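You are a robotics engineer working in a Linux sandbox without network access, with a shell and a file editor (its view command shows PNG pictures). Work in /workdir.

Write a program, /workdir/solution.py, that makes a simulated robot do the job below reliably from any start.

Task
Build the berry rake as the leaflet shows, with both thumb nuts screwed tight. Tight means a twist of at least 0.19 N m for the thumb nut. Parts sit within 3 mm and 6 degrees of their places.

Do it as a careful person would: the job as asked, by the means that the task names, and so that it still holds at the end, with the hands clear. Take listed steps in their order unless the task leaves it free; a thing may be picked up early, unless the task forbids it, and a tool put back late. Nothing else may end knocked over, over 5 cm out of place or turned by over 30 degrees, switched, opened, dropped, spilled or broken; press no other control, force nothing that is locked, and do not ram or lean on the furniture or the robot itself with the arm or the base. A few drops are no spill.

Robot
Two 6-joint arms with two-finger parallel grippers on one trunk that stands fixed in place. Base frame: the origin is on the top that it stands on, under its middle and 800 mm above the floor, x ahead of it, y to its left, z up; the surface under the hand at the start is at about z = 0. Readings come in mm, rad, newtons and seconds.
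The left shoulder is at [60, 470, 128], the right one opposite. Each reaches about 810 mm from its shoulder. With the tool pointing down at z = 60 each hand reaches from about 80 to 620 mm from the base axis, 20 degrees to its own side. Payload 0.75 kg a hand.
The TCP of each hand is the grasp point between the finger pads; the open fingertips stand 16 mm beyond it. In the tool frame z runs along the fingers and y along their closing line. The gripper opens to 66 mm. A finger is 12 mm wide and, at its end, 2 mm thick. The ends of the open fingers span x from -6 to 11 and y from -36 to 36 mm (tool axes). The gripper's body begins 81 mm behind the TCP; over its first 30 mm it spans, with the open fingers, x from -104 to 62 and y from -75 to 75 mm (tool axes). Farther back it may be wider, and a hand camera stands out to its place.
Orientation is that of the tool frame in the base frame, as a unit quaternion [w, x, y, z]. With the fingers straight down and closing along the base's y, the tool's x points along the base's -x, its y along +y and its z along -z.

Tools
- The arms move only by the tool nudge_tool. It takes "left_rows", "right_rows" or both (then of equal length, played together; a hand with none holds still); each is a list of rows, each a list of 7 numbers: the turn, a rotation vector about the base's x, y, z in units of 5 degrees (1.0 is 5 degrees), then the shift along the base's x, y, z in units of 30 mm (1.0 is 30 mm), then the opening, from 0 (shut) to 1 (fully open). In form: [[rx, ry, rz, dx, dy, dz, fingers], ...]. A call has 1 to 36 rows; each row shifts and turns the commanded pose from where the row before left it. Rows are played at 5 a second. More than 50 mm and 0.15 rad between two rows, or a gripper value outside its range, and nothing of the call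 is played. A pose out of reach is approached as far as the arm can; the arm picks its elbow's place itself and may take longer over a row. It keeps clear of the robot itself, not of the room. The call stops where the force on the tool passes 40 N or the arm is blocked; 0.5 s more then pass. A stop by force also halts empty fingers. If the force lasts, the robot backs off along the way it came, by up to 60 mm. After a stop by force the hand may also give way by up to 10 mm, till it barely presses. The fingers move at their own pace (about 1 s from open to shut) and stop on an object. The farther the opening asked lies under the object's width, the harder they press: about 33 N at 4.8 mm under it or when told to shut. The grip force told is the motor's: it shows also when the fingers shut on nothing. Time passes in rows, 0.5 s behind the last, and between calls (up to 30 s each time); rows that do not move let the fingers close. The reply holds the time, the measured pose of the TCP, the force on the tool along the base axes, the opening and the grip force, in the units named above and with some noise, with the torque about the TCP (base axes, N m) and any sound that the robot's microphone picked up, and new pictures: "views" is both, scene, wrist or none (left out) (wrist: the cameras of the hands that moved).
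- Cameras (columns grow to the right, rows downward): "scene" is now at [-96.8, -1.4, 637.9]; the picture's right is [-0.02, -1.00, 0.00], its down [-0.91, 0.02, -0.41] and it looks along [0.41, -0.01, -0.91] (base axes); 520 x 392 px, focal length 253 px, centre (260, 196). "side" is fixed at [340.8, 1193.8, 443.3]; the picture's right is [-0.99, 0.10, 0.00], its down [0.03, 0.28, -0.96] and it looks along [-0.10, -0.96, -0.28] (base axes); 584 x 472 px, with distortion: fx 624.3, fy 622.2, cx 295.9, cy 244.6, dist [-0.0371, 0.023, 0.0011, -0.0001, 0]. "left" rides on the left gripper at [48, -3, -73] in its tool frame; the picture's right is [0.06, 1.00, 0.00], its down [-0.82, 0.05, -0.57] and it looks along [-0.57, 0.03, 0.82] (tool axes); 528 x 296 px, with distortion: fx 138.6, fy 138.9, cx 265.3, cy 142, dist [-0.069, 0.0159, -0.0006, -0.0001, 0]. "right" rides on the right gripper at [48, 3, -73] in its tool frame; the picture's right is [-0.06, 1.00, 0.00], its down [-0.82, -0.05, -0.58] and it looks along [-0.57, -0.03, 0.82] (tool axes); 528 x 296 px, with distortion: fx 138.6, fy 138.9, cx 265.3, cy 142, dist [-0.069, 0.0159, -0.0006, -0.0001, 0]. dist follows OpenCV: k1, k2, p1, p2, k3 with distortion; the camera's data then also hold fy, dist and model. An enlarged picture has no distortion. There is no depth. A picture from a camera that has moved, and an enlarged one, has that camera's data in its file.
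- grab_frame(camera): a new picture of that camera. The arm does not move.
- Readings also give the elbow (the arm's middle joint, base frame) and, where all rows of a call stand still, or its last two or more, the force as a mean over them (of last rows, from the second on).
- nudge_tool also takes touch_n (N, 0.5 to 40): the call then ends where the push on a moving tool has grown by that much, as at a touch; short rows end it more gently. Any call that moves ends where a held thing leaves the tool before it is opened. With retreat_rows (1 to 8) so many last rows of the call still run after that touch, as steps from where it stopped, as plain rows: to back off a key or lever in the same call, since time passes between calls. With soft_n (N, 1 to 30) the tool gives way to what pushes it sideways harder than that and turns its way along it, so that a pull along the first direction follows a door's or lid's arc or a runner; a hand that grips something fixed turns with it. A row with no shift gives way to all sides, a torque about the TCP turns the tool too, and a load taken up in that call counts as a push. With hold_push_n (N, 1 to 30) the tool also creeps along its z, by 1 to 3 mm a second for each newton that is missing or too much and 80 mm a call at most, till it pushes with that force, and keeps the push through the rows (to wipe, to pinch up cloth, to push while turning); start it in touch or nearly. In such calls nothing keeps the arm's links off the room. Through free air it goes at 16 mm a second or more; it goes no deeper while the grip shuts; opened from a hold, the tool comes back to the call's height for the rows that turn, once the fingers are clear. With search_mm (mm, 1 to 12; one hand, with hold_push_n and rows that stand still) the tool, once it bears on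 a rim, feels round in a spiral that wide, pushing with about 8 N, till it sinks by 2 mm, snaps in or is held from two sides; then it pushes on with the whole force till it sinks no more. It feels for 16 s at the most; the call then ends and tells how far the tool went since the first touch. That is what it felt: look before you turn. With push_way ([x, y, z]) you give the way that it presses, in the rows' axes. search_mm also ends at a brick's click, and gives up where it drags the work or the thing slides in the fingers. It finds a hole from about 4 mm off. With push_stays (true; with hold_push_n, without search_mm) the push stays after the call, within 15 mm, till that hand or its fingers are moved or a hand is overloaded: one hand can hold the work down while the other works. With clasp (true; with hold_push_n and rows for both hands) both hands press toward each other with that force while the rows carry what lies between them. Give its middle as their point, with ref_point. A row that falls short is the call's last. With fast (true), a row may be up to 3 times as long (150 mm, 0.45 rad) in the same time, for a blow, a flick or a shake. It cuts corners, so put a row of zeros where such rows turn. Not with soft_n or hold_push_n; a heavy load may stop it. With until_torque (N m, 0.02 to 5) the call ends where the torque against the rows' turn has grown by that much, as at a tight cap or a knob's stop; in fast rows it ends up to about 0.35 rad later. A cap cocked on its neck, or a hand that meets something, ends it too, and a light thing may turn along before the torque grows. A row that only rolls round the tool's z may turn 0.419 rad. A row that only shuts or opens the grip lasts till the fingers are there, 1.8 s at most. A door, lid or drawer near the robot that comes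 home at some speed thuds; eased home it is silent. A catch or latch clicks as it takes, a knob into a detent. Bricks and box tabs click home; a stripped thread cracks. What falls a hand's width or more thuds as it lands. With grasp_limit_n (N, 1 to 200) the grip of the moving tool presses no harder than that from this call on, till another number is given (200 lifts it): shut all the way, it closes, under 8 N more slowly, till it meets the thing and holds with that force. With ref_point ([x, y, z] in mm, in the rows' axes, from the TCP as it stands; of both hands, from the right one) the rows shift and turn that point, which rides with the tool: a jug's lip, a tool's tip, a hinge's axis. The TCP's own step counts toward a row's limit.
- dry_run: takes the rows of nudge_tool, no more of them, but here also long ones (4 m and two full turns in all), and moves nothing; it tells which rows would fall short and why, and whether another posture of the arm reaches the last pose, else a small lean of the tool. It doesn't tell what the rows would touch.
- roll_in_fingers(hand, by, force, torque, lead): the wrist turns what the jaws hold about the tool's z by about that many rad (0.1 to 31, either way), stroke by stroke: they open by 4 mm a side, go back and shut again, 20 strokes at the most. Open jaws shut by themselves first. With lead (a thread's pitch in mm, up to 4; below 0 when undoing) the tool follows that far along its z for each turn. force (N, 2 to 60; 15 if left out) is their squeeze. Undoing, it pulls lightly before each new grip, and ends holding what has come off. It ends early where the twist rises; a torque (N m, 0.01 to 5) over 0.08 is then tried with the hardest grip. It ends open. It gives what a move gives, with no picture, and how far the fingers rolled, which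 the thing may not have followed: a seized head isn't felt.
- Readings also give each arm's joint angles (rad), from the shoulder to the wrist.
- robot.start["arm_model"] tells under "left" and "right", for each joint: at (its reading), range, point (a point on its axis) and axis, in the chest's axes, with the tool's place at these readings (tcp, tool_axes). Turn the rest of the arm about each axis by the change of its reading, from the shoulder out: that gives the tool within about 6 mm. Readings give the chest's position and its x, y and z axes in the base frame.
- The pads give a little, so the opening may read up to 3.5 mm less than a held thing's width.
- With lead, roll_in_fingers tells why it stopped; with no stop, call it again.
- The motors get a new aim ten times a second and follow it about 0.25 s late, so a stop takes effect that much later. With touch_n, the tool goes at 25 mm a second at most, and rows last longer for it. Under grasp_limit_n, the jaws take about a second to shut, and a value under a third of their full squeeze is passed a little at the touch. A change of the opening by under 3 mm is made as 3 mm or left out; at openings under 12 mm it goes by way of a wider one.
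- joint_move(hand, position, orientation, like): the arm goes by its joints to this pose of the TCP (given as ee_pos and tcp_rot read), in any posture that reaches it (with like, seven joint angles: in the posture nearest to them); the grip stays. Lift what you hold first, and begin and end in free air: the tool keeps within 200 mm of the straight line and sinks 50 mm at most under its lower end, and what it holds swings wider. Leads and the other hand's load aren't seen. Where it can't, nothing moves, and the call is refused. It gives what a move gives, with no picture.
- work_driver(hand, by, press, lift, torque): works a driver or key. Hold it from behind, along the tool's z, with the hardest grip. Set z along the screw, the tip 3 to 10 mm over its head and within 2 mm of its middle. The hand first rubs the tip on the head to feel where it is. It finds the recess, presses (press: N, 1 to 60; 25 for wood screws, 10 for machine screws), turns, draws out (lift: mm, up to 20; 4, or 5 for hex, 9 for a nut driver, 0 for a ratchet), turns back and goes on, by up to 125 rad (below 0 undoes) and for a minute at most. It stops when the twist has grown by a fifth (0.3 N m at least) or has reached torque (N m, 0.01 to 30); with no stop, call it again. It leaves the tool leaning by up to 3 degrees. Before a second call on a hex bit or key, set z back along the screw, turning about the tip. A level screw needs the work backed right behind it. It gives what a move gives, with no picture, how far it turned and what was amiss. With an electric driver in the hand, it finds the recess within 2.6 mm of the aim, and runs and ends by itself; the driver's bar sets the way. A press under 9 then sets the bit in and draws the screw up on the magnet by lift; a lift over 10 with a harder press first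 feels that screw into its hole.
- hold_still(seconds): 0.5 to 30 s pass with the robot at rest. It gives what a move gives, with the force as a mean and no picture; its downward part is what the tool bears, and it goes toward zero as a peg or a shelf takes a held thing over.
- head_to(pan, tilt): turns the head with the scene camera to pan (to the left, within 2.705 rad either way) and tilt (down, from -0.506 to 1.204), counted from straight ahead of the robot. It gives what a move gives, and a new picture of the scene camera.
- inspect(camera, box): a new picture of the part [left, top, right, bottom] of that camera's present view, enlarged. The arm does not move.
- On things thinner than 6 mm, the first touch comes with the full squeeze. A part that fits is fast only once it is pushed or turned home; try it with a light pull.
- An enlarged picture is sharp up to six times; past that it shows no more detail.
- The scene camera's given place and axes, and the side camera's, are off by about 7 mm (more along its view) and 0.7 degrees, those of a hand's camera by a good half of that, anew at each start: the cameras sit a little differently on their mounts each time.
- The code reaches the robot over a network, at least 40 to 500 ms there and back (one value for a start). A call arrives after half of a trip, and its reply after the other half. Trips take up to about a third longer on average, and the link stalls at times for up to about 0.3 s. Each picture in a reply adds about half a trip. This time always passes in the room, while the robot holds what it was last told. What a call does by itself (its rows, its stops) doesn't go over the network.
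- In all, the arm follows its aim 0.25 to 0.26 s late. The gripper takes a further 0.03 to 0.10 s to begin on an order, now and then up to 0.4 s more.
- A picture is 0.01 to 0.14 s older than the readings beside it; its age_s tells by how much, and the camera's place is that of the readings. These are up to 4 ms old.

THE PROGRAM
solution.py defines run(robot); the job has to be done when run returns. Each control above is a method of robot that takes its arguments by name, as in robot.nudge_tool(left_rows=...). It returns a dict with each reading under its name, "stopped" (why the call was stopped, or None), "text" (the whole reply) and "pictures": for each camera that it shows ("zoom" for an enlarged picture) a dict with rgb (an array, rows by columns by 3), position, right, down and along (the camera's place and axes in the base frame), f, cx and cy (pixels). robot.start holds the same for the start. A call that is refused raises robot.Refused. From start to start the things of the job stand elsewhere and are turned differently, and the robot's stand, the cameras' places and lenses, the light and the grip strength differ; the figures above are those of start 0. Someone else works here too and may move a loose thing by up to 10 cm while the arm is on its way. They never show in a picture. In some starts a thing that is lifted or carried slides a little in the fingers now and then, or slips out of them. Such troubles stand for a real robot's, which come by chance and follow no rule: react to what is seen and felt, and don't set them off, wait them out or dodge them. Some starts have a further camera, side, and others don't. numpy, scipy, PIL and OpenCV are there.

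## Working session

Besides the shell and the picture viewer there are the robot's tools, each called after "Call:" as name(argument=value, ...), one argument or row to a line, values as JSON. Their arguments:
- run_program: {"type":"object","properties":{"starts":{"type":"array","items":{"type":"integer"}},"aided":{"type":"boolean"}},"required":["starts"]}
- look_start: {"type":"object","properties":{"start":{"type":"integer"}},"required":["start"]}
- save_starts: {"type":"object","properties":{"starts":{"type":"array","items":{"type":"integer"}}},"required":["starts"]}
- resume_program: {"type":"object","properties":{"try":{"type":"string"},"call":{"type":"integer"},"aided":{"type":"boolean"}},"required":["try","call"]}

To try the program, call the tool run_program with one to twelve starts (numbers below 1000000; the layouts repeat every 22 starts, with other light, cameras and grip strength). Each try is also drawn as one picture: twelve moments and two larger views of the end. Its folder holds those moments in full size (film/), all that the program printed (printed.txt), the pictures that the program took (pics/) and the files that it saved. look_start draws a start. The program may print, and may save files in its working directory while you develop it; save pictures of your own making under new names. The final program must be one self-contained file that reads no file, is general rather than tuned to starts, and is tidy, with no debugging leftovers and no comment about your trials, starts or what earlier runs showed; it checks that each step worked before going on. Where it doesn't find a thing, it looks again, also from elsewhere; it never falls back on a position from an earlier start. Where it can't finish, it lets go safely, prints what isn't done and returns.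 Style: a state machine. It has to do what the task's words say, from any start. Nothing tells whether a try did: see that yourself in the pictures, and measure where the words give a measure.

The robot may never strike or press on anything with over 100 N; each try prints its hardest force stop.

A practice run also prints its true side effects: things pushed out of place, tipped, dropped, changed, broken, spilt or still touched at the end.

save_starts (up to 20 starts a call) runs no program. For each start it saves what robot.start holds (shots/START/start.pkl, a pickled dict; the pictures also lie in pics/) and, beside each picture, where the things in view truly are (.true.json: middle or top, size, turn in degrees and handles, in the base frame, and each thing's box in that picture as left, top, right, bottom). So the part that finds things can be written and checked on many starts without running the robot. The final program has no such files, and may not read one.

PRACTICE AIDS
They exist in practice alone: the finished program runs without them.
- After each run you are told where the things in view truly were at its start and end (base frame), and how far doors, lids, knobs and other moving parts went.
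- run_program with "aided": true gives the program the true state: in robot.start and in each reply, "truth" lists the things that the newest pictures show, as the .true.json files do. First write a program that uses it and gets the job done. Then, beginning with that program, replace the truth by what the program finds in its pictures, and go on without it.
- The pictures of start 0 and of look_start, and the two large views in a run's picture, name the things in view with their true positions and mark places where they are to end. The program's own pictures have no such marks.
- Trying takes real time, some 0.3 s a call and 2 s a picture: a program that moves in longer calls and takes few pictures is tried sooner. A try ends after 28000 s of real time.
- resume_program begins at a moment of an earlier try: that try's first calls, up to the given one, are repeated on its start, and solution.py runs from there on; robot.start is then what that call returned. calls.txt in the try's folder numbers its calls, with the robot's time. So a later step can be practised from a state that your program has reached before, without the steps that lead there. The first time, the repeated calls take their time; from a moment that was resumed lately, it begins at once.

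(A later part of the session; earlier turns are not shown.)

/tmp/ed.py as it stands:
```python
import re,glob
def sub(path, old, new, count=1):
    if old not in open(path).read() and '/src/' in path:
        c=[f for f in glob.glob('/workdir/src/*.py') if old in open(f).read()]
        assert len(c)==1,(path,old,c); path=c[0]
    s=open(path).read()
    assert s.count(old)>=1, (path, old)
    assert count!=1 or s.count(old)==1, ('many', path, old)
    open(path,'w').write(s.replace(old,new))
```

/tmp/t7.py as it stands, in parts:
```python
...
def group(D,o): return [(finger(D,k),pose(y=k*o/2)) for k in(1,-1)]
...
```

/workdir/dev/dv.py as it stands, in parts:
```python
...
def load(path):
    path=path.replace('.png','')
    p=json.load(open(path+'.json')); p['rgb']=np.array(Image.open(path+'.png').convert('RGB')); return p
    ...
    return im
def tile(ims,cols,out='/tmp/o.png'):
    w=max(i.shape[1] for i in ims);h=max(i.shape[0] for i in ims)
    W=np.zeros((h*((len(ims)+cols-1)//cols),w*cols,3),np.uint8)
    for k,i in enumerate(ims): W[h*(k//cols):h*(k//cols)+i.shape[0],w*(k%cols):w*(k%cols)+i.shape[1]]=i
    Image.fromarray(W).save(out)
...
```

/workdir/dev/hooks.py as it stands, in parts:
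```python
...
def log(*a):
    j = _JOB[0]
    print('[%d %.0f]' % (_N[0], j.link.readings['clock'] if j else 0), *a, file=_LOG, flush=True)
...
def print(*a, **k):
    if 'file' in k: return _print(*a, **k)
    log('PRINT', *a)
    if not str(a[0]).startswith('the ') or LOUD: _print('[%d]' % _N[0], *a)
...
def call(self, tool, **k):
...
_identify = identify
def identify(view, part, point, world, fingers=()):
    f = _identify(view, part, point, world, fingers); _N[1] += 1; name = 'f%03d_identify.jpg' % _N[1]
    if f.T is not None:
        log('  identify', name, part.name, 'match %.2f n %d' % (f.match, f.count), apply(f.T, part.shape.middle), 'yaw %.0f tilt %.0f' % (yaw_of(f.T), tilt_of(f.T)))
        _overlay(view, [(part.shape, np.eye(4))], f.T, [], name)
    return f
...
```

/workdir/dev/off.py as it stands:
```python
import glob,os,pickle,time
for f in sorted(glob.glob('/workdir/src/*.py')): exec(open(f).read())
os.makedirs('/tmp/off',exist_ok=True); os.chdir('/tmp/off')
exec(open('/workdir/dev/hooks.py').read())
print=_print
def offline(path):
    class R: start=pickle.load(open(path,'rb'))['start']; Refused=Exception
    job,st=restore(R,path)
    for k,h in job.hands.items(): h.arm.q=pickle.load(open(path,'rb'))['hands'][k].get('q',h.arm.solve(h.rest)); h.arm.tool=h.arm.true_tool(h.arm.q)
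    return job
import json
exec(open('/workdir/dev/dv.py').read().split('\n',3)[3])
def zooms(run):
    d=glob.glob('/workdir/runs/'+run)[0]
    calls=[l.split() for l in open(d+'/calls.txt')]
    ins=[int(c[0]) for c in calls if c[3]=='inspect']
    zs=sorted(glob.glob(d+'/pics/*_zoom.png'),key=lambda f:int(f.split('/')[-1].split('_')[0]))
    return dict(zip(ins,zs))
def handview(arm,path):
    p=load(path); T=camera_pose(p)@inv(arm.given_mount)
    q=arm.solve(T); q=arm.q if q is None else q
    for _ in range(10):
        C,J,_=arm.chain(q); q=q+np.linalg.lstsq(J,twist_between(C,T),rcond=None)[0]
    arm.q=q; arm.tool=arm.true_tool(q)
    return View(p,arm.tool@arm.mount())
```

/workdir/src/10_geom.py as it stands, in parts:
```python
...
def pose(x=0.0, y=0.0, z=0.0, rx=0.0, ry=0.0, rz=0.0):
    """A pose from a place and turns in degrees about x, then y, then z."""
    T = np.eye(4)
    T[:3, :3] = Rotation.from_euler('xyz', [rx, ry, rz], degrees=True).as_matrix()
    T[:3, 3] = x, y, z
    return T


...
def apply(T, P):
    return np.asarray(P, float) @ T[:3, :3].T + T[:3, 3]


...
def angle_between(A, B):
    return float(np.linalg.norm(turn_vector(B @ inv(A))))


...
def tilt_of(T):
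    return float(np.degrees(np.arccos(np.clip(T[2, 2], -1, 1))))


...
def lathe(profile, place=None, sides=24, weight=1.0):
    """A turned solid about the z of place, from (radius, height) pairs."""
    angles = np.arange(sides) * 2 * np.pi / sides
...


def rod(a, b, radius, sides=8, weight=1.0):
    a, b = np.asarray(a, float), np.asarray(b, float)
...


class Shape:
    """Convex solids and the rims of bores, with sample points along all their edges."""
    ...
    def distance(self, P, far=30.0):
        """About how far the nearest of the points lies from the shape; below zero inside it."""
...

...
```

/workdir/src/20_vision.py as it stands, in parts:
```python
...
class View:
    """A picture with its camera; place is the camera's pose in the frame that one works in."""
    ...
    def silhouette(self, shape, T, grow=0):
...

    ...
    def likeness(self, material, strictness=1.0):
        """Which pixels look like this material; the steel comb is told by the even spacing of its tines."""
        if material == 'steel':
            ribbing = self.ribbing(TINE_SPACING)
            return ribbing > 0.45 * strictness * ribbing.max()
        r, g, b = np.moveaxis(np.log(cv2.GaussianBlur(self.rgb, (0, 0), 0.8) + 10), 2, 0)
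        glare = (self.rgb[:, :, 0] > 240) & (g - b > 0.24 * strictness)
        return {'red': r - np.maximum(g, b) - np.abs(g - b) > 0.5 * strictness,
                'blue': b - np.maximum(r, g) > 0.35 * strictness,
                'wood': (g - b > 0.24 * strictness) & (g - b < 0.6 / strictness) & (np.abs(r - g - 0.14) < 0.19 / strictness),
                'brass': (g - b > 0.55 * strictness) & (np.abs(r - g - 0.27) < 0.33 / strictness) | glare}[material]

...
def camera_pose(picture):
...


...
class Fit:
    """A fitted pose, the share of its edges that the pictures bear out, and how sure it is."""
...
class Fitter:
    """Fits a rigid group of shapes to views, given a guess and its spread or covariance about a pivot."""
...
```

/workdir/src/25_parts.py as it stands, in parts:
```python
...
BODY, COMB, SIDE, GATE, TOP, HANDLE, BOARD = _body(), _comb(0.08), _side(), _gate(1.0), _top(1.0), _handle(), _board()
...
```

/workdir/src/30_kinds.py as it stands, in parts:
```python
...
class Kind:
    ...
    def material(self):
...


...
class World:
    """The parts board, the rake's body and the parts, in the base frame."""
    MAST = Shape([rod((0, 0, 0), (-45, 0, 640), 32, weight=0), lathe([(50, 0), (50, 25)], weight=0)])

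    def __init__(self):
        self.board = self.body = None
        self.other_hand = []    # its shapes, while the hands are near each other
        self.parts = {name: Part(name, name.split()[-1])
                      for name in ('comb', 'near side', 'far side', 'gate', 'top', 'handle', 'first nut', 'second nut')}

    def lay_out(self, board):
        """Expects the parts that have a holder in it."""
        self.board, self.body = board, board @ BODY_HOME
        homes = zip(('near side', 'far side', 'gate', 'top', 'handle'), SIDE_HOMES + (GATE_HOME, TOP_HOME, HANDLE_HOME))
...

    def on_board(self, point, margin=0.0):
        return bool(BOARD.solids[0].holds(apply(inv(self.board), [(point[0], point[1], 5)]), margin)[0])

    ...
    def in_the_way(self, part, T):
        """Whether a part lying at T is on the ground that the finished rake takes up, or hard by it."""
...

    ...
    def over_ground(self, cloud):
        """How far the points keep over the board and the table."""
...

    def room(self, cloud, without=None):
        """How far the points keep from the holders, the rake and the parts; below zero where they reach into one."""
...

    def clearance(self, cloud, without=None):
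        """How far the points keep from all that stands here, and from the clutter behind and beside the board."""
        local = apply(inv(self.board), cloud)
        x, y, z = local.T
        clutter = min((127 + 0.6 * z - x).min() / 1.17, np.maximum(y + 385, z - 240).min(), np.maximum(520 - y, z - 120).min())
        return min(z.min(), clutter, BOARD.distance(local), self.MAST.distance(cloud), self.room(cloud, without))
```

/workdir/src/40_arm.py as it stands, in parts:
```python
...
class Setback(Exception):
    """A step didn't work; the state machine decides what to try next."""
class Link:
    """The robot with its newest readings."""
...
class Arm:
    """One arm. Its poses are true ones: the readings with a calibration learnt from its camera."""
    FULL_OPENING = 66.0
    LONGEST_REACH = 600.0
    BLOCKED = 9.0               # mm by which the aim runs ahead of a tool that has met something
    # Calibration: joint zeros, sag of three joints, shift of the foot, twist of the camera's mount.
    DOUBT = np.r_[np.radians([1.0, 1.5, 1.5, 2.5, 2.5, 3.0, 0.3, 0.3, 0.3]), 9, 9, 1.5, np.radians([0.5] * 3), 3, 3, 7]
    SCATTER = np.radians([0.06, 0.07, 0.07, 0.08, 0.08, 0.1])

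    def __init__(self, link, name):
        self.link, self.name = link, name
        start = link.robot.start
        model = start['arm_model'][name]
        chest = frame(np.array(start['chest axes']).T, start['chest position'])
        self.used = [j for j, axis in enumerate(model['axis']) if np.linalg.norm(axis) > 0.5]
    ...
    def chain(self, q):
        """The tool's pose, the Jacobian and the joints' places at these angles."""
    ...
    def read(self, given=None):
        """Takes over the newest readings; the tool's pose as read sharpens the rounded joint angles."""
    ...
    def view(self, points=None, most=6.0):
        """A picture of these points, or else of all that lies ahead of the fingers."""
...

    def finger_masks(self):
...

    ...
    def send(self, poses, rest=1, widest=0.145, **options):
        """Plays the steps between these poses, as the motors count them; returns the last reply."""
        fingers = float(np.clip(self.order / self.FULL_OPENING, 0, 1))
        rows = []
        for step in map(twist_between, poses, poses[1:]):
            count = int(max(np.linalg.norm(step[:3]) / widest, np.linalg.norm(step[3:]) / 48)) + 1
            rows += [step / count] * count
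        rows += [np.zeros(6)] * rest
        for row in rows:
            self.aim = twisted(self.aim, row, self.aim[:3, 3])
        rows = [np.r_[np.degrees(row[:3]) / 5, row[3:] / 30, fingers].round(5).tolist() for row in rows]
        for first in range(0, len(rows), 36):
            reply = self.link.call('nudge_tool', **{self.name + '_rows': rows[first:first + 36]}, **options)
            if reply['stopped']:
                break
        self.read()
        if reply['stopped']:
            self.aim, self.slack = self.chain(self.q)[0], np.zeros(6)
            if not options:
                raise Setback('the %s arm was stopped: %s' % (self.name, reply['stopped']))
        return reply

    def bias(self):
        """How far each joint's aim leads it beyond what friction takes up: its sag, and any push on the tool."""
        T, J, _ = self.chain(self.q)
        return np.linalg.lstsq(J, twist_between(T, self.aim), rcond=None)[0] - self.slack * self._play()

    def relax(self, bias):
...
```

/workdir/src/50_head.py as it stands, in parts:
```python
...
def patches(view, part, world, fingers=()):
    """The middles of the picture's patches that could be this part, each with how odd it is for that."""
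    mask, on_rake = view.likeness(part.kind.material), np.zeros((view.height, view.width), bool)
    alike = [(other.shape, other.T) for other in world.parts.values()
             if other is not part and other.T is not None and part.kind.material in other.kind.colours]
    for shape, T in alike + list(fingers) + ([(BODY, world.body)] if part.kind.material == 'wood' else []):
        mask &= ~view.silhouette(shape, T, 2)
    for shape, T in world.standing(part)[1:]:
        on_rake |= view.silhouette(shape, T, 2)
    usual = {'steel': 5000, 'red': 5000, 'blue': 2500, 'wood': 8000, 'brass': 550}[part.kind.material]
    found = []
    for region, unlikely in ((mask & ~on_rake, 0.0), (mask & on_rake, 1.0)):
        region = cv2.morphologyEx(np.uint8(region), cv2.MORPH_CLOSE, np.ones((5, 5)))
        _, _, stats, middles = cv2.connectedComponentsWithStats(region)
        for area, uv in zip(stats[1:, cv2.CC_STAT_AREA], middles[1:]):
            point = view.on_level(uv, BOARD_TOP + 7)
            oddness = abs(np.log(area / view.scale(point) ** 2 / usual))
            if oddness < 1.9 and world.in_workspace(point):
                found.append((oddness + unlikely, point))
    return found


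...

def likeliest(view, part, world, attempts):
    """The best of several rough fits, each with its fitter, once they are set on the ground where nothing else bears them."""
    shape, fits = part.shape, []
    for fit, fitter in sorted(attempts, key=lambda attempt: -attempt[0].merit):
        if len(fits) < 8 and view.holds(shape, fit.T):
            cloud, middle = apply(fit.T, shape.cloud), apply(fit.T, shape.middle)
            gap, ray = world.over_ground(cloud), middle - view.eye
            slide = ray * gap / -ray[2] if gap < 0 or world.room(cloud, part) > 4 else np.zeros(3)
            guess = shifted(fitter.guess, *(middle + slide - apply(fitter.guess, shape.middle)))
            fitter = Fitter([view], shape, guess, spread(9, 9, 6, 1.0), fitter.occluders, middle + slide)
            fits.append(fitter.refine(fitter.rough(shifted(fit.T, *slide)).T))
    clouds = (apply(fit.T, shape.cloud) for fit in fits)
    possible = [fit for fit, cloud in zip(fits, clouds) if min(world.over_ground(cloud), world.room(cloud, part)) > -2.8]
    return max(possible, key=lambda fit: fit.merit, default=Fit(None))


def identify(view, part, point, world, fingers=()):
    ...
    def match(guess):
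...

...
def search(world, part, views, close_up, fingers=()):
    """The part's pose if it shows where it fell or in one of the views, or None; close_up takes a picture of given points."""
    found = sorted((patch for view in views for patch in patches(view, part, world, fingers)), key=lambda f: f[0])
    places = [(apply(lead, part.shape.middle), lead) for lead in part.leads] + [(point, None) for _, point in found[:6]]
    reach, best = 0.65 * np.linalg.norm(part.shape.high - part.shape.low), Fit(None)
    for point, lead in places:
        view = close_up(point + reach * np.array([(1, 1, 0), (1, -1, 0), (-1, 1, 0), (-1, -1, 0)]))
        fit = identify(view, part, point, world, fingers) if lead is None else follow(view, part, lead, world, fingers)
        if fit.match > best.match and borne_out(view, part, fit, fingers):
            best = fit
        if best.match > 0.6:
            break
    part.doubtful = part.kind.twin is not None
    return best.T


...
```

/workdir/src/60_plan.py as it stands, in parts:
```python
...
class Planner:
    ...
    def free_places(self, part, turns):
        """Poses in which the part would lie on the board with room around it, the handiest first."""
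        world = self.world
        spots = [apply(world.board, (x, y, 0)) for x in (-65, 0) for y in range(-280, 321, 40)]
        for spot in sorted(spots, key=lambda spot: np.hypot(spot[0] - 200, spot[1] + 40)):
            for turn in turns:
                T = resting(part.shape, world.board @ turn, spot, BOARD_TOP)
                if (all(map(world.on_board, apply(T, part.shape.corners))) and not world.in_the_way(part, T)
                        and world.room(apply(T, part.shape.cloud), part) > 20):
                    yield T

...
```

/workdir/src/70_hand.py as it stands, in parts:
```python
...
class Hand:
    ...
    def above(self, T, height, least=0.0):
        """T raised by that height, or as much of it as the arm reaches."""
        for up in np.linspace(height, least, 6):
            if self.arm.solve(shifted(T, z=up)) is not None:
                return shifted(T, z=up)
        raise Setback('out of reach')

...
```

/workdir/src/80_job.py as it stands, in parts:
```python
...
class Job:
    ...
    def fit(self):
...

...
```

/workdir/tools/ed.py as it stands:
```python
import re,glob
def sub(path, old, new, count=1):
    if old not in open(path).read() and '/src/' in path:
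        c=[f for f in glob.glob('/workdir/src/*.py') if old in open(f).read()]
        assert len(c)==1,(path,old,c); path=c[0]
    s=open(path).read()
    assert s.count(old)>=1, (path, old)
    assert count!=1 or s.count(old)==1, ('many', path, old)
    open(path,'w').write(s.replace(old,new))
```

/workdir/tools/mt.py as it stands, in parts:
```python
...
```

```bash
cd /workdir && cat > /tmp/e.py <<'EOF'
exec(open('/workdir/tools/ed.py').read())
F='/workdir/src/any.py'
sub(F,'''        for first in range(0, len(rows), 36):
            reply = self.link.call('nudge_tool', **{self.name + '_rows': rows[first:first + 36]}, **options)
            if reply['stopped']:
                break
        self.read()
        if reply['stopped']:
            self.aim, self.slack = self.chain(self.q)[0], np.zeros(6)
            if not options:
                raise Setback('the %s arm was stopped: %s' % (self.name, reply['stopped']))
        return reply
''','''        for first in range(0, len(rows), 36):
            reply = self.link.call('nudge_tool', **{self.name + '_rows': rows[first:first + 36]}, **options)
            cut_short = reply['stopped'] or 'out of reach' in reply['text']
            if cut_short:
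                break
        self.read()
        reached = self.chain(self.q)[0]
        astray = np.linalg.norm((self.aim - reached)[:3, 3]) > self.LONGEST_LAG or angle_between(self.aim, reached) > 0.3
        if cut_short or astray:
            self.aim, self.slack = reached, np.zeros(6)
        if reply['stopped'] and not options:
            raise Setback('the %s arm was stopped: %s' % (self.name, reply['stopped']))
        if astray and not reply['stopped']:
            raise Setback('the %s arm has not followed' % self.name)
        return reply
''')
sub(F,'''    BLOCKED = 9.0               # mm by which the aim runs ahead of a tool that has met something
''','''    BLOCKED = 9.0               # mm by which the aim runs ahead of a tool that has met something
    LONGEST_LAG = 42.0          # more than sag and pressing ever put between the aim and the tool
''')
sub(F,'''    MAST = Shape([rod((0, 0, 0), (-45, 0, 640), 32, weight=0), lathe([(50, 0), (50, 25)], weight=0)])
''','''    MAST = Shape([rod((0, 0, 0), (-45, 0, 640), 32, weight=0), lathe([(50, 0), (50, 25)], weight=0)])
    # The room round each arm's foot that the robot keeps its hands out of.
    FEET = [Shape([lathe([(116, -20), (116, 80), (95, 98)], pose(60, y), weight=0)]) for y in (470, -470)]
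''')
sub(F,'''        return min(z.min(), clutter, BOARD.distance(local), self.MAST.distance(cloud), self.room(cloud, without))
''','''        robot = min(shape.distance(cloud) for shape in [self.MAST] + self.FEET)
        return min(z.min(), clutter, BOARD.distance(local), robot, self.room(cloud, without))
''')
sub(F,'''                if (all(map(world.on_board, apply(T, part.shape.corners))) and not world.in_the_way(part, T)
                        and world.room(apply(T, part.shape.cloud), part) > 20):
''','''                cloud = apply(T, part.shape.cloud)
                if (all(map(world.on_board, apply(T, part.shape.corners))) and not world.in_the_way(part, T)
                        and world.room(cloud, part) > 20 and min(foot.distance(cloud, 50) for foot in world.FEET) > 40):
''')
sub(F,'''    possible = [fit for fit, cloud in zip(fits, clouds) if min(world.over_ground(cloud), world.room(cloud, part)) > -2.8]
''','''    possible = [fit for fit, cloud in zip(fits, clouds)
                if min(world.over_ground(cloud), world.room(cloud, part)) > -2.8 and not spills(view, part, fit.T, world)]
''')
sub(F,'''def likeliest(view''','''def spills(view, part, T, world):
    """Whether the colour of a painted part goes on beyond the outline that it would have at T."""
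    if part.kind.material not in ('red', 'blue'):
        return False
    rim = view.silhouette(part.shape, T, 6) & ~view.silhouette(part.shape, T, 3)
    for shape, other in world.of_like_colour(part):
        rim &= ~view.silhouette(shape, other, 6)
    return rim.any() and view.likeness(part.kind.material)[rim].mean() > 0.18


def likeliest(view''')
sub(F,'''    alike = [(other.shape, other.T) for other in world.parts.values()
             if other is not part and other.T is not None and part.kind.material in other.kind.colours]
    for shape, T in alike + list(fingers) + ([(BODY, world.body)] if part.kind.material == 'wood' else []):
''','''    for shape, T in world.of_like_colour(part) + list(fingers):
''')
sub(F,'''    def on_board(self, point''','''    def of_like_colour(self, part):
        """The other things known that are partly of this part's material."""
        others = [p for p in self.parts.values() if p is not part and p.T is not None and part.kind.material in p.kind.colours]
        return [(p.shape, p.T) for p in others] + ([(BODY, self.body)] if part.kind.material == 'wood' else [])

    def on_board(self, point''')
sub(F,'''    part.doubtful = part.kind.twin is not None
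    return best.T''','''    hangs = part.shape is GATE and best.T is not None and tilt_of(best.T) < 40
    part.doubtful = part.kind.twin is not None and not hangs
    return best.T''')
EOF
python3 /tmp/e.py
cat >> dev/hooks.py <<'EOF'
_call2 = Link.call
def call2(self, tool, **k):
    r = _call2(self, tool, **k)
    if 'out of reach' in r['text']: log('PRINT OOR', r['text'][r['text'].index('out of reach'):][:170].split('\n')[0][48:])
    return r
Link.call = call2
_spills = spills
def spills(view, part, T, world):
    r = _spills(view, part, T, world)
    if r: log('  spills', part.name, apply(T, part.shape.middle).round(0), 'tilt %.0f' % tilt_of(T))
    return r
EOF
cat > dev/sp.py <<'EOF'
exec(open('/workdir/dev/off.py').read())
import re
def share(view,part,T,world):
    rim = view.silhouette(part.shape, T, 6) & ~view.silhouette(part.shape, T, 3)
    for shape, other in world.of_like_colour(part): rim &= ~view.silhouette(shape, other, 6)
    return view.likeness(part.kind.material)[rim].mean()
for run in sorted(glob.glob('/workdir/runs/034_*')):
    run=run.split('/')[-1]; Z=zooms(run); sts=sorted(int(f.split('_')[-1][:-4]) for f in glob.glob('/workdir/runs/'+run+'/state_*.pkl'))
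    for l in open('/workdir/runs/'+run+'/log.txt'):
        m=re.match(r'\[(\d+) \d+\]\s+identify \S+ (gate|handle|near side|far side) match (\S+) n \d+ \[(.*)\] yaw (\S+) tilt (\S+)',l)
        if not m: continue
        n=int(m.group(1)); job=offline('/workdir/runs/%s/state_%d.pkl'%(run,max(s for s in sts if s<=n))); p=load(Z[n]); part=job.world.parts[m.group(2)]
        pt=np.array(m.group(4).split(),float)
        if p['position'][2]>550: v=View(p,camera_pose(p)@job.head.correction); fing=(); who='head'
        else:
            a=job.hands['right' if p['position'][1]<100 else 'left'].arm; v=handview(a,Z[n]); a.opening=0; fing=a.finger_masks(); who='hand'
        f=_identify(v,part,pt,job.world,fing)
        print(run[-2:],n,who,m.group(2),'was',m.group(3),pt.round(0),m.group(6),'now',*(('none',) if f.T is None else ('%.2f'%f.match,apply(f.T,part.shape.middle).round(0),'%.0f'%tilt_of(f.T),'spill %.2f'%share(v,part,f.T,job.world))))
EOF
python3 dev/sp.py
```

```text
Traceback (most recent call last):
  File "/tmp/e.py", line 3, in <module>
    sub(F,'''        for first in range(0, len(rows), 36):
    ~~~^^^^^^^^^^^^^^^^^^^^^^^^^^^^^^^^^^^^^^^^^^^^^^^^^^^
  File "<string>", line 3, in sub
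FileNotFoundError: [Errno 2] No such file or directory: '/workdir/src/any.py'
Traceback (most recent call last):
  File "/workdir/dev/sp.py", line 1, in <module>
    exec(open('/workdir/dev/off.py').read())
    ~~~~^^^^^^^^^^^^^^^^^^^^^^^^^^^^^^^^^^^^
  File "<string>", line 4, in <module>
  File "<string>", line 172, in <module>
NameError: name 'spills' is not defined
```

```bash
cd /workdir && cat tools/ed.py; cat > tools/ed.py <<'EOF'
import glob
def sub(f, old, new):
    fs = [g for g in sorted(glob.glob('/workdir/src/*.py')) if old in open(g).read()] if 'any.py' in f else [f]
    assert len(fs) == 1, (len(fs), old[:80])
    s = open(fs[0]).read(); assert s.count(old) == 1, (s.count(old), old[:80])
    open(fs[0], 'w').write(s.replace(old, new))
F = '/workdir/src/any.py'
EOF
python3 /tmp/e.py && time python3 dev/sp.py
```

```text
import re,glob
def sub(path, old, new, count=1):
    if old not in open(path).read() and '/src/' in path:
        c=[f for f in glob.glob('/workdir/src/*.py') if old in open(f).read()]
        assert len(c)==1,(path,old,c); path=c[0]
    s=open(path).read()
    assert s.count(old)>=1, (path, old)
    assert count!=1 or s.count(old)==1, ('many', path, old)
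    open(path,'w').write(s.replace(old,new))
74 284 head gate was 0.42 [ 234. -305.   30.] 1 now 0.42 [ 234. -304.   30.] 3 spill 0.00
74 311 head gate was 0.67 [ 264. -295.   22.] 82 now 0.67 [ 264. -295.   22.] 82 spill 0.00
75 285 head gate was 0.67 [ 156. -351.    7.] 83 now 0.67 [ 156. -351.    7.] 83 spill 0.00
75 388 hand gate was 0.34 [ 227. -469.   26.] 100 now 0.31 [ 226. -469.   26.] 104 spill 0.00
75 408 hand gate was 0.56 [ 229. -473.   16.] 86 now 0.56 [ 229. -473.   16.] 86 spill 0.00
75 438 hand gate was 0.32 [ 213. -469.   26.] 103 now 0.32 [ 213. -469.   26.] 103 spill 0.00
75 445 hand gate was 0.61 [ 229. -470.   33.] 2 now 0.61 [ 229. -471.   32.] 2 spill 0.00
75 492 hand gate was 0.32 [ 213. -468.   27.] 105 now 0.35 [ 213. -470.   26.] 100 spill 0.00
75 499 hand gate was 0.56 [ 228. -476.   34.] 3 now 0.63 [ 229. -470.   30.] 1 spill 0.00
76 266 head gate was 0.66 [ 172. -388.   10.] 119 now 0.66 [ 172. -388.   10.] 119 spill 0.00
76 324 head gate was 0.58 [ 233. -527.   16.] 92 now 0.58 [ 233. -527.   16.] 92 spill 0.00
77 287 head gate was 0.49 [ 221. -407.   31.] 2 now 0.48 [ 221. -407.   31.] 2 spill 0.00
77 301 hand gate was 0.48 [ 222. -407.   30.] 5 now 0.48 [ 222. -407.   30.] 5 spill 0.00
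77 318 head gate was 0.48 [ 221. -407.   31.] 3 now 0.48 [ 220. -406.   32.] 2 spill 0.00
77 332 hand gate was 0.49 [ 222. -407.   31.] 6 now 0.50 [ 221. -406.   33.] 6 spill 0.00
77 349 head gate was 0.46 [ 221. -407.   31.] 3 now 0.46 [ 221. -407.   31.] 3 spill 0.00
77 356 hand gate was 0.48 [ 222. -407.   30.] 6 now 0.48 [ 222. -407.   31.] 6 spill 0.00
77 373 head gate was 0.46 [ 221. -407.   31.] 3 now 0.46 [ 220. -406.   32.] 3 spill 0.00
77 387 hand gate was 0.48 [ 221. -408.   34.] 8 now 0.47 [ 221. -408.   33.] 8 spill 0.00
77 404 head gate was 0.48 [ 220. -406.   32.] 3 now 0.47 [ 221. -407.   31.] 2 spill 0.00
77 410 hand gate was 0.49 [ 221. -407.   30.] 3 now 0.49 [ 221. -407.   31.] 3 spill 0.00
77 432 hand gate was 0.51 [ 250. -417.   18.] 79 now 0.48 [ 221. -407.   31.] 3 spill 0.00
77 452 head gate was 0.46 [ 221. -407.   31.] 3 now 0.46 [ 221. -407.   30.] 2 spill 0.00
77 458 hand gate was 0.51 [ 250. -416.   19.] 79 now 0.49 [ 221. -406.   33.] 6 spill 0.00
77 478 head gate was 0.46 [ 221. -407.   31.] 3 now 0.47 [ 221. -408.   30.] 3 spill 0.00
77 495 hand gate was 0.47 [ 222. -407.   30.] 5 now 0.47 [ 221. -407.   30.] 5 spill 0.00
78 285 head gate was 0.77 [ 185. -415.   14.] 72 now 0.77 [ 185. -415.   14.] 72 spill 0.00
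78 383 hand gate was 0.42 [ 186. -416.   15.] 83 now 0.43 [ 185. -416.   15.] 83 spill 0.00
78 390 hand gate was 0.50 [ 185. -415.   16.] 93 now 0.49 [ 184. -416.   16.] 63 spill 0.00
78 445 head gate was 0.76 [ 185. -415.   14.] 72 now 0.76 [ 185. -415.   14.] 72 spill 0.00
78 451 hand gate was 0.44 [ 185. -416.   15.] 86 now 0.45 [ 185. -416.   15.] 83 spill 0.00
80 439 head gate was 0.59 [ 197. -196.   22.] 102 now 0.59 [ 197. -196.   22.] 102 spill 0.00
80 653 head handle was 0.51 [ 329. -322.   41.] 50 now 0.51 [ 329. -322.   41.] 50 spill 0.00
80 677 head handle was 0.52 [ 343. -316.   42.] 48 now 0.52 [ 343. -316.   42.] 48 spill 0.00
81 281 head gate was 0.57 [ 221. -201.   32.] 4 now 0.57 [ 222. -202.   31.] 4 spill 0.00
81 315 head gate was 0.71 [ 235. -199.   26.] 81 now 0.71 [ 235. -199.   26.] 81 spill 0.00
81 348 head gate was 0.58 [ 235. -195.   25.] 88 now 0.58 [ 235. -195.   25.] 88 spill 0.00
83 379 head gate was 0.72 [ 255. -301.   20.] 90 now 0.72 [ 255. -301.   20.] 90 spill 0.00
83 413 head gate was 0.69 [ 267. -301.   22.] 90 now 0.70 [ 267. -301.   22.] 91 spill 0.00
83 419 hand gate was 0.60 [ 272. -301.   16.] 86 now 0.60 [ 272. -301.   16.] 86 spill 0.00
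83 592 head handle was 0.71 [ 342. -504.   37.] 66 now 0.71 [ 342. -504.   37.] 66 spill 0.00
83 671 hand handle was 0.65 [ 224. -446.   42.] 0 now 0.64 [ 224. -446.   42.] 0 spill 0.00
real	2m14.974s
user	2m14.698s
sys	0m0.360s
```

```bash
cd /workdir && cat > dev/sp2.py <<'EOF'
exec(open('/workdir/dev/off.py').read())
run='034_start75'; Z=zooms(run); ims=[]
for n in (438,445,499):
    sts=sorted(int(f.split('_')[-1][:-4]) for f in glob.glob('/workdir/runs/'+run+'/state_*.pkl'))
    job=offline('/workdir/runs/%s/state_%d.pkl'%(run,max(s for s in sts if s<=n))); a=job.hands['right'].arm; v=handview(a,Z[n]); a.opening=0
    part=job.world.parts['gate']
    print(n,[(round(o,2),p.round(0)) for o,p in patches(v,part,job.world,a.finger_masks())], job.world.parts['handle'].T[:3,3])
    im=v.rgb.astype(np.uint8).copy(); m=im.copy(); m[v.likeness('blue',0.5)]=(255,255,0); m[v.likeness('blue')]=(0,255,0)
    for s,T in job.world.of_like_colour(part): m[v.silhouette(s,T,6)]//=2
    ims.append(np.hstack([im,m]))
Image.fromarray(np.vstack(ims)).save('/tmp/o.png')
EOF
python3 dev/sp2.py
```

```text
438 [(np.float64(0.84), array([ 216., -469.,   20.]))] [ 345.51 -502.98   13.  ]
445 [] [ 345.51 -502.98   13.  ]
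499 [(np.float64(1.76), array([ 225., -468.,   20.]))] [ 345.51 -502.98   13.  ]
```

View /tmp/o.png

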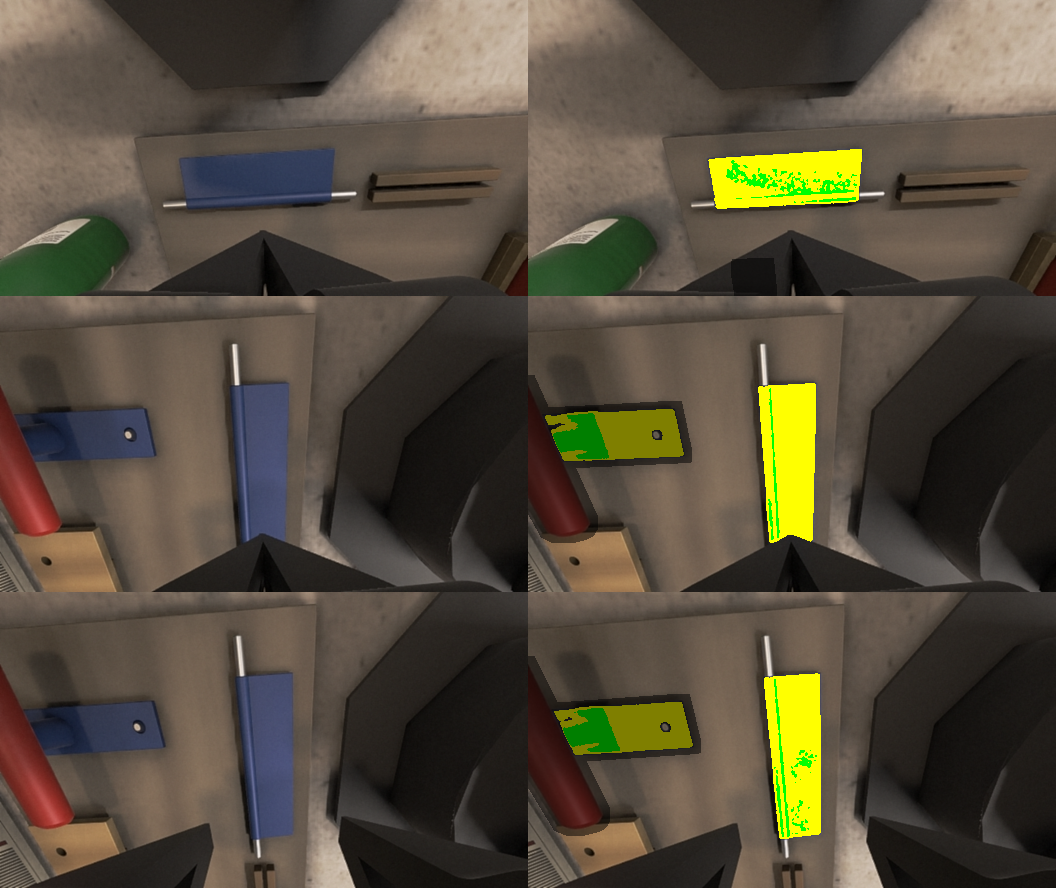

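```bash
cd /workdir && cat > /tmp/b.py <<'EOF'
import glob,numpy as np,cv2
from PIL import Image
out=[]
for f in sorted(glob.glob('/workdir/shots/*/pics/*scene.png')+glob.glob('/workdir/shots/*/pics/*right.png')+glob.glob('/workdir/shots/*/pics/*left.png')+glob.glob('/workdir/runs/034*/pics/00[0-3]*.png')):
    r,g,b=np.moveaxis(np.log(cv2.GaussianBlur(np.float32(Image.open(f).convert('RGB')),(0,0),0.8)+10),2,0); v=b-np.maximum(r,g)
    out.append([(v>t).mean()*100 for t in (0.1,0.17,0.25,0.35)]+[np.median(v)])
out=np.array(out); print(len(out)); print(np.percentile(out,[0,10,50,90,100],axis=0).round(2)); print(np.percentile(out[:,:3]-out[:,3:4],[50,90,100],axis=0).round(2))
EOF
python3 /tmp/b.py; ls shots | head -50 | tr '\n' ' '; python3 tools/mt.py 034_start75 3 0.55 119 104 112
```

```text
92
[[ 0.43  0.04  0.    0.   -0.24]
 [ 0.67  0.48  0.11  0.   -0.17]
 [ 1.47  0.91  0.43  0.06 -0.09]
 [ 3.3   2.32  0.8   0.37 -0.03]
 [ 5.48  4.42  1.41  0.57 -0.  ]]
[[1.26 0.75 0.26]
 [3.3  2.27 0.56]
 [5.48 4.42 1.41]]
0 1 10 11 12 13 14 15 16 17 18 19 2 3 4 5 6 7 8 9 
```

View /tmp/o.png

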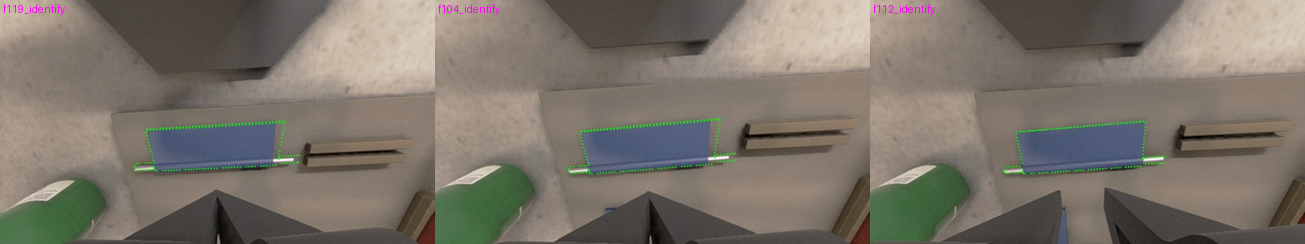

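```bash
cd /workdir && cat > dev/sp2.py <<'EOF'
exec(open('/workdir/dev/off.py').read())
run='034_start75'; Z=zooms(run); ims=[]
_rf=Fitter.refine
def rf(self,*a,**k):
    f=_rf(self,*a,**k); c=apply(f.T,GATE.cloud); print('   %.2f %.2f'%(f.match,f.merit),apply(f.T,GATE.middle).round(0),'%.0f'%tilt_of(f.T),'ground %.1f room %.1f'%(job.world.over_ground(c),job.world.room(c,part))); return f
Fitter.refine=rf
for n in (438,445):
    sts=sorted(int(f.split('_')[-1][:-4]) for f in glob.glob('/workdir/runs/'+run+'/state_*.pkl'))
    job=offline('/workdir/runs/%s/state_%d.pkl'%(run,max(s for s in sts if s<=n))); a=job.hands['right'].arm; v=handview(a,Z[n]); a.opening=0
    part=job.world.parts['gate']; print(n)
    _identify(v,part,np.array([216,-469,20.]),job.world,a.finger_masks())
EOF
python3 dev/sp2.py; grep -n "class Fit" -A16 src/20_vision.py | head -24; cat > /tmp/b.py <<'EOF'
import glob,numpy as np,cv2
from PIL import Image
out=[]
for f in sorted(glob.glob('/workdir/shots/*/pics/*scene.png')+glob.glob('/workdir/shots/*/pics/*right.png')+glob.glob('/workdir/runs/034*/pics/00[0-6]*.png')):
    im=np.array(Image.open(f).convert('RGB'))
    r,g,b=np.moveaxis(np.log(cv2.GaussianBlur(np.float32(im),(0,0),0.8)+10),2,0); v=b-np.maximum(r,g)
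    m=im.copy(); m[v>0.12]=(255,0,255); m[v>0.22]=(255,255,0); m[v>0.35]=(0,255,0)
    out.append(((v>0.22).mean()-(v>0.35).mean(),np.percentile(v,99.9),cv2.resize(m,(400,260)),'scene' in f or 'zoom' in f))
a=[o[2] for o in sorted(out,key=lambda o:-o[0])[:3]]; b=[o[2] for o in sorted([o for o in out if o[3]],key=lambda o:o[1])[:3]]
Image.fromarray(np.vstack([np.hstack(a),np.hstack(b)])).save('/tmp/o.png')
EOF
python3 /tmp/b.py
```

```text
438
   0.56 0.56 [ 215. -472.   16.] 84 ground -0.5 room 10.1
   0.50 0.50 [ 217. -468.    3.] 84 ground -12.8 room 11.3
   0.44 0.44 [ 213. -472.   22.] 55 ground -0.3 room 10.1
   0.39 0.39 [ 213. -472.   21.] 108 ground -0.6 room 10.0
   0.38 0.38 [ 215. -473.    8.] 108 ground -13.2 room 11.8
   0.44 0.44 [ 215. -472.    9.] 55 ground -13.1 room 9.8
   0.34 0.33 [ 214. -473.   21.] 108 ground -0.4 room 11.2
   0.43 0.43 [ 215. -471.   16.] 84 ground -0.2 room 12.2
   0.41 0.41 [ 216. -474.    8.] 108 ground -13.0 room 12.1
   0.36 0.36 [ 217. -468.    3.] 84 ground -13.2 room 11.7
   0.47 0.46 [ 242. -471.    9.] 55 ground -12.8 room 9.7
   0.46 0.46 [ 227. -468.   17.] 0 ground -13.2 room 6.5
   0.60 0.59 [ 215. -472.   16.] 88 ground -3.8 room 10.6
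   0.57 0.54 [ 215. -472.   14.] 88 ground -4.8 room 10.5
   0.57 0.56 [ 215. -473.   17.] 95 ground -5.2 room 10.8
   0.50 0.50 [ 214. -474.   20.] 56 ground -9.3 room 13.7
   0.52 0.51 [ 216. -472.   12.] 64 ground -12.3 room 10.7
   0.52 0.51 [ 215. -471.   14.] 103 ground -12.7 room 12.7
   0.45 0.45 [ 215. -472.   16.] 111 ground -6.1 room 10.6
   0.45 0.45 [ 215. -472.   15.] 85 ground -4.4 room 12.9
   0.44 0.43 [ 215. -472.   14.] 112 ground -11.0 room 10.5
   0.37 0.37 [ 217. -468.    3.] 85 ground -16.2 room 15.5
   0.59 0.58 [ 230. -475.   16.] 10 ground -15.6 room 13.0
   0.59 0.58 [ 230. -475.   16.] 10 ground -15.2 room 13.0
   0.56 0.55 [ 215. -474.   19.] 87 ground -6.0 room 12.2
   0.46 0.46 [ 215. -474.   20.] 85 ground -6.2 room 12.4
   0.43 0.42 [ 222. -478.   32.] 2 ground 0.7 room 21.5
   0.29 0.29 [ 223. -479.   32.] 9 ground -6.2 room 16.1
   0.44 0.44 [ 222. -479.   31.] 2 ground 0.4 room 20.7
   0.26 0.25 [ 223. -479.   31.] 2 ground -1.1 room 21.3
   0.55 0.54 [ 214. -474.   22.] 99 ground -9.6 room 12.8
   0.44 0.42 [ 214. -474.   21.] 99 ground -9.9 room 12.7
   0.60 0.60 [ 215. -472.   16.] 89 ground -4.0 room 10.7
   0.52 0.52 [ 215. -472.   16.] 90 ground -4.2 room 10.6
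   0.56 0.55 [ 215. -473.   19.] 89 ground -6.0 room 11.8
   0.49 0.48 [ 215. -473.   18.] 93 ground -7.2 room 11.5
   0.44 0.44 [ 213. -469.   26.] 104 ground 5.8 room 7.2
   0.32 0.32 [ 213. -469.   26.] 103 ground 5.3 room 7.5
   0.51 0.50 [ 212. -475.   24.] 52 ground -7.3 room 17.4
   0.45 0.44 [ 213. -475.   24.] 54 ground -10.0 room 21.1
445
   0.56 0.56 [ 215. -471.   21.] 108 ground -0.2 room 9.6
   0.49 0.49 [ 215. -471.   16.] 84 ground -0.3 room 9.7
   0.55 0.55 [ 214. -472.    8.] 108 ground -12.7 room 11.2
   0.60 0.60 [ 214. -472.    3.] 84 ground -12.8 room 11.3
   0.50 0.50 [ 215. -471.   21.] 108 ground -0.2 room 12.0
   0.47 0.47 [ 215. -471.   16.] 84 ground -0.3 room 12.7
   0.55 0.55 [ 230. -471.   17.] 0 ground -12.9 room 9.6
   0.50 0.50 [ 214. -472.    3.] 84 ground -13.0 room 13.1
   0.56 0.56 [ 230. -471.   17.] 0 ground -12.9 room 9.5
   0.46 0.46 [ 214. -472.    8.] 108 ground -13.0 room 12.5
   0.61 0.60 [ 229. -470.   30.] 0 ground -0.1 room 18.4
   0.62 0.62 [ 229. -470.   30.] 0 ground -0.1 room 18.4
   0.57 0.57 [ 215. -471.   18.] 111 ground -3.7 room 9.9
   0.59 0.58 [ 214. -472.   11.] 77 ground -5.1 room 10.1
   0.61 0.61 [ 215. -472.    9.] 104 ground -12.6 room 11.5
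   0.62 0.62 [ 214. -472.    5.] 85 ground -12.0 room 10.3
   0.53 0.53 [ 214. -471.   18.] 112 ground -5.2 room 10.9
   0.49 0.48 [ 215. -472.   10.] 80 ground -5.8 room 13.3
   0.58 0.57 [ 230. -471.   20.] 2 ground -11.2 room 9.2
   0.51 0.51 [ 214. -472.    3.] 85 ground -14.8 room 13.0
   0.58 0.58 [ 230. -471.   20.] 2 ground -11.2 room 9.2
   0.51 0.50 [ 213. -472.    6.] 111 ground -19.1 room 18.4
   0.63 0.63 [ 229. -470.   31.] 1 ground 0.9 room 19.2
   0.63 0.63 [ 229. -470.   31.] 2 ground -1.4 room 21.0
   0.63 0.63 [ 229. -470.   32.] 1 ground 0.8 room 21.6
   0.61 0.60 [ 229. -469.   32.] 3 ground -0.5 room 23.1
   0.61 0.61 [ 229. -470.   30.] 1 ground -0.2 room 17.9
   0.58 0.58 [ 229. -471.   30.] 2 ground -1.6 room 16.1
   0.62 0.62 [ 229. -470.   30.] 3 ground -2.1 room 21.0
   0.58 0.58 [ 230. -469.   30.] 4 ground -2.8 room 21.9
   0.54 0.53 [ 215. -471.   17.] 76 ground 0.2 room 9.7
   0.59 0.58 [ 214. -471.   16.] 69 ground -1.7 room 9.7
   0.56 0.56 [ 215. -471.   21.] 115 ground -1.5 room 9.7
   0.47 0.47 [ 215. -471.   21.] 114 ground -2.5 room 9.8
   0.61 0.61 [ 229. -470.   30.] 1 ground -0.4 room 19.0
   0.59 0.59 [ 230. -469.   30.] 4 ground -2.7 room 21.6
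   0.57 0.57 [ 214. -471.   16.] 73 ground -2.0 room 9.8
   0.60 0.59 [ 214. -471.   16.] 70 ground -2.4 room 9.7
   0.54 0.54 [ 215. -471.   16.] 78 ground -1.9 room 9.6
   0.60 0.59 [ 214. -471.   16.] 69 ground -2.0 room 9.7
185:class Fit:
186-    """A fitted pose, the share of its edges that the pictures bear out, and how sure it is."""
187-
188-    def __init__(self, T, match=0.0, count=0, evidence=None, merit=-np.inf):
189-        self.T, self.match, self.count, self.evidence, self.merit = T, match, count, evidence, merit
190-
191-    def good(self, match=0.4, count=40):
192-        return self.match >= match and self.count >= count
193-
194-
195:class Fitter:
196-    """Fits a rigid group of shapes to views, given a guess and its spread or covariance about a pivot."""
197-
198-    def __init__(self, views, group, guess, sigma, occluders=(), pivot=None, axes=None):
199-        self.views, self.guess, self.occluders = views, guess, occluders
200-        self.group = [(group, np.eye(4))] if isinstance(group, Shape) else group
201-        self.pivot = guess[:3, 3] if pivot is None else np.asarray(pivot, float)
202-        self.root = np.diag(sigma) if np.ndim(sigma) == 1 else np.linalg.cholesky(sigma)
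203-        if axes is not None:
204-            self.root = np.kron(np.eye(2), axes[:3, :3]) @ self.root
205-        self.stiffness = np.linalg.inv(self.root @ self.root.T)
206-
207-    def outlines(self, T, limit):
208-        found = [Outline(view, self.group, T, self.occluders, limit) for view in self.views]
```

View /tmp/o.png

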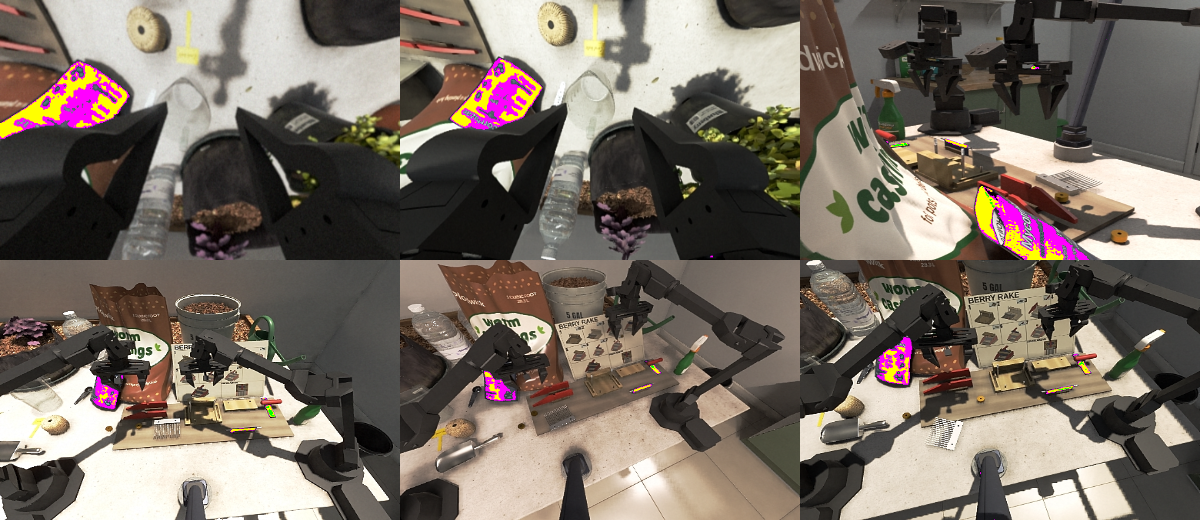

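```bash
cd /workdir && cat > /tmp/e.py <<'EOF'
exec(open('/workdir/tools/ed.py').read())
sub(F,"b - np.maximum(r, g) > 0.35 * strictness","b - np.maximum(r, g) > 0.23 * strictness")
sub(F,'''    clouds = (apply(fit.T, shape.cloud) for fit in fits)
    possible = [fit for fit, cloud in zip(fits, clouds)
                if min(world.over_ground(cloud), world.room(cloud, part)) > -2.8 and not spills(view, part, fit.T, world)]
    return max(possible, key=lambda fit: fit.merit, default=Fit(None))
''','''    sunk = {fit: -min(world.over_ground(cloud), world.room(cloud, part)) for fit in fits for cloud in [apply(fit.T, shape.cloud)]}
    possible = [fit for fit in fits if sunk[fit] < 6 and not spills(view, part, fit.T, world)]
    return max(possible, key=lambda fit: fit.merit - 0.06 * max(sunk[fit] - 2.8, 0), default=Fit(None))
''')
sub(F,"view.likeness(part.kind.material)[rim].mean() > 0.18","view.likeness(part.kind.material, 0.8)[rim].mean() > 0.18")
EOF
python3 /tmp/e.py; sed -i "s/view.likeness(part.kind.material)\[rim\]/view.likeness(part.kind.material,0.8)[rim]/" dev/sp.py; python3 dev/sp.py | awk '$1!=77'
```

```text
74 284 head gate was 0.42 [ 234. -305.   30.] 1 now 0.42 [ 234. -304.   30.] 3 spill 0.00
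74 311 head gate was 0.67 [ 264. -295.   22.] 82 now 0.67 [ 264. -295.   22.] 82 spill 0.00
75 285 head gate was 0.67 [ 156. -351.    7.] 83 now 0.67 [ 156. -351.    7.] 83 spill 0.00
75 388 hand gate was 0.34 [ 227. -469.   26.] 100 now 0.54 [ 229. -473.   16.] 86 spill 0.00
75 408 hand gate was 0.56 [ 229. -473.   16.] 86 now 0.56 [ 229. -473.   16.] 86 spill 0.00
75 438 hand gate was 0.32 [ 213. -469.   26.] 103 now 0.53 [ 215. -472.   16.] 90 spill 0.00
75 445 hand gate was 0.61 [ 229. -470.   33.] 2 now 0.59 [ 214. -471.   16.] 70 spill 0.00
75 492 hand gate was 0.32 [ 213. -468.   27.] 105 now 0.54 [ 215. -473.   16.] 88 spill 0.00
75 499 hand gate was 0.56 [ 228. -476.   34.] 3 now 0.53 [ 215. -472.   16.] 81 spill 0.00
76 266 head gate was 0.66 [ 172. -388.   10.] 119 now 0.66 [ 172. -388.   10.] 119 spill 0.00
76 324 head gate was 0.58 [ 233. -527.   16.] 92 now 0.58 [ 233. -527.   16.] 92 spill 0.00
78 285 head gate was 0.77 [ 185. -415.   14.] 72 now 0.77 [ 185. -415.   14.] 72 spill 0.00
78 383 hand gate was 0.42 [ 186. -416.   15.] 83 now 0.43 [ 185. -416.   15.] 83 spill 0.00
78 390 hand gate was 0.50 [ 185. -415.   16.] 93 now 0.49 [ 184. -416.   16.] 63 spill 0.00
78 445 head gate was 0.76 [ 185. -415.   14.] 72 now 0.76 [ 185. -415.   14.] 72 spill 0.00
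78 451 hand gate was 0.44 [ 185. -416.   15.] 86 now 0.45 [ 185. -416.   15.] 83 spill 0.00
80 439 head gate was 0.59 [ 197. -196.   22.] 102 now 0.62 [ 198. -196.   20.] 101 spill 0.00
80 653 head handle was 0.51 [ 329. -322.   41.] 50 now 0.51 [ 329. -322.   41.] 50 spill 0.00
80 677 head handle was 0.52 [ 343. -316.   42.] 48 now 0.52 [ 343. -316.   42.] 48 spill 0.00
81 281 head gate was 0.57 [ 221. -201.   32.] 4 now 0.57 [ 222. -202.   31.] 4 spill 0.00
81 315 head gate was 0.71 [ 235. -199.   26.] 81 now 0.71 [ 235. -199.   26.] 81 spill 0.00
81 348 head gate was 0.58 [ 235. -195.   25.] 88 now 0.58 [ 235. -195.   25.] 88 spill 0.00
83 379 head gate was 0.72 [ 255. -301.   20.] 90 now 0.72 [ 255. -301.   20.] 90 spill 0.00
83 413 head gate was 0.69 [ 267. -301.   22.] 90 now 0.70 [ 267. -301.   22.] 91 spill 0.00
83 419 hand gate was 0.60 [ 272. -301.   16.] 86 now 0.60 [ 272. -301.   16.] 86 spill 0.00
83 592 head handle was 0.71 [ 342. -504.   37.] 66 now 0.71 [ 342. -504.   37.] 66 spill 0.00
83 671 hand handle was 0.65 [ 224. -446.   42.] 0 now 0.64 [ 224. -446.   42.] 0 spill 0.00
```

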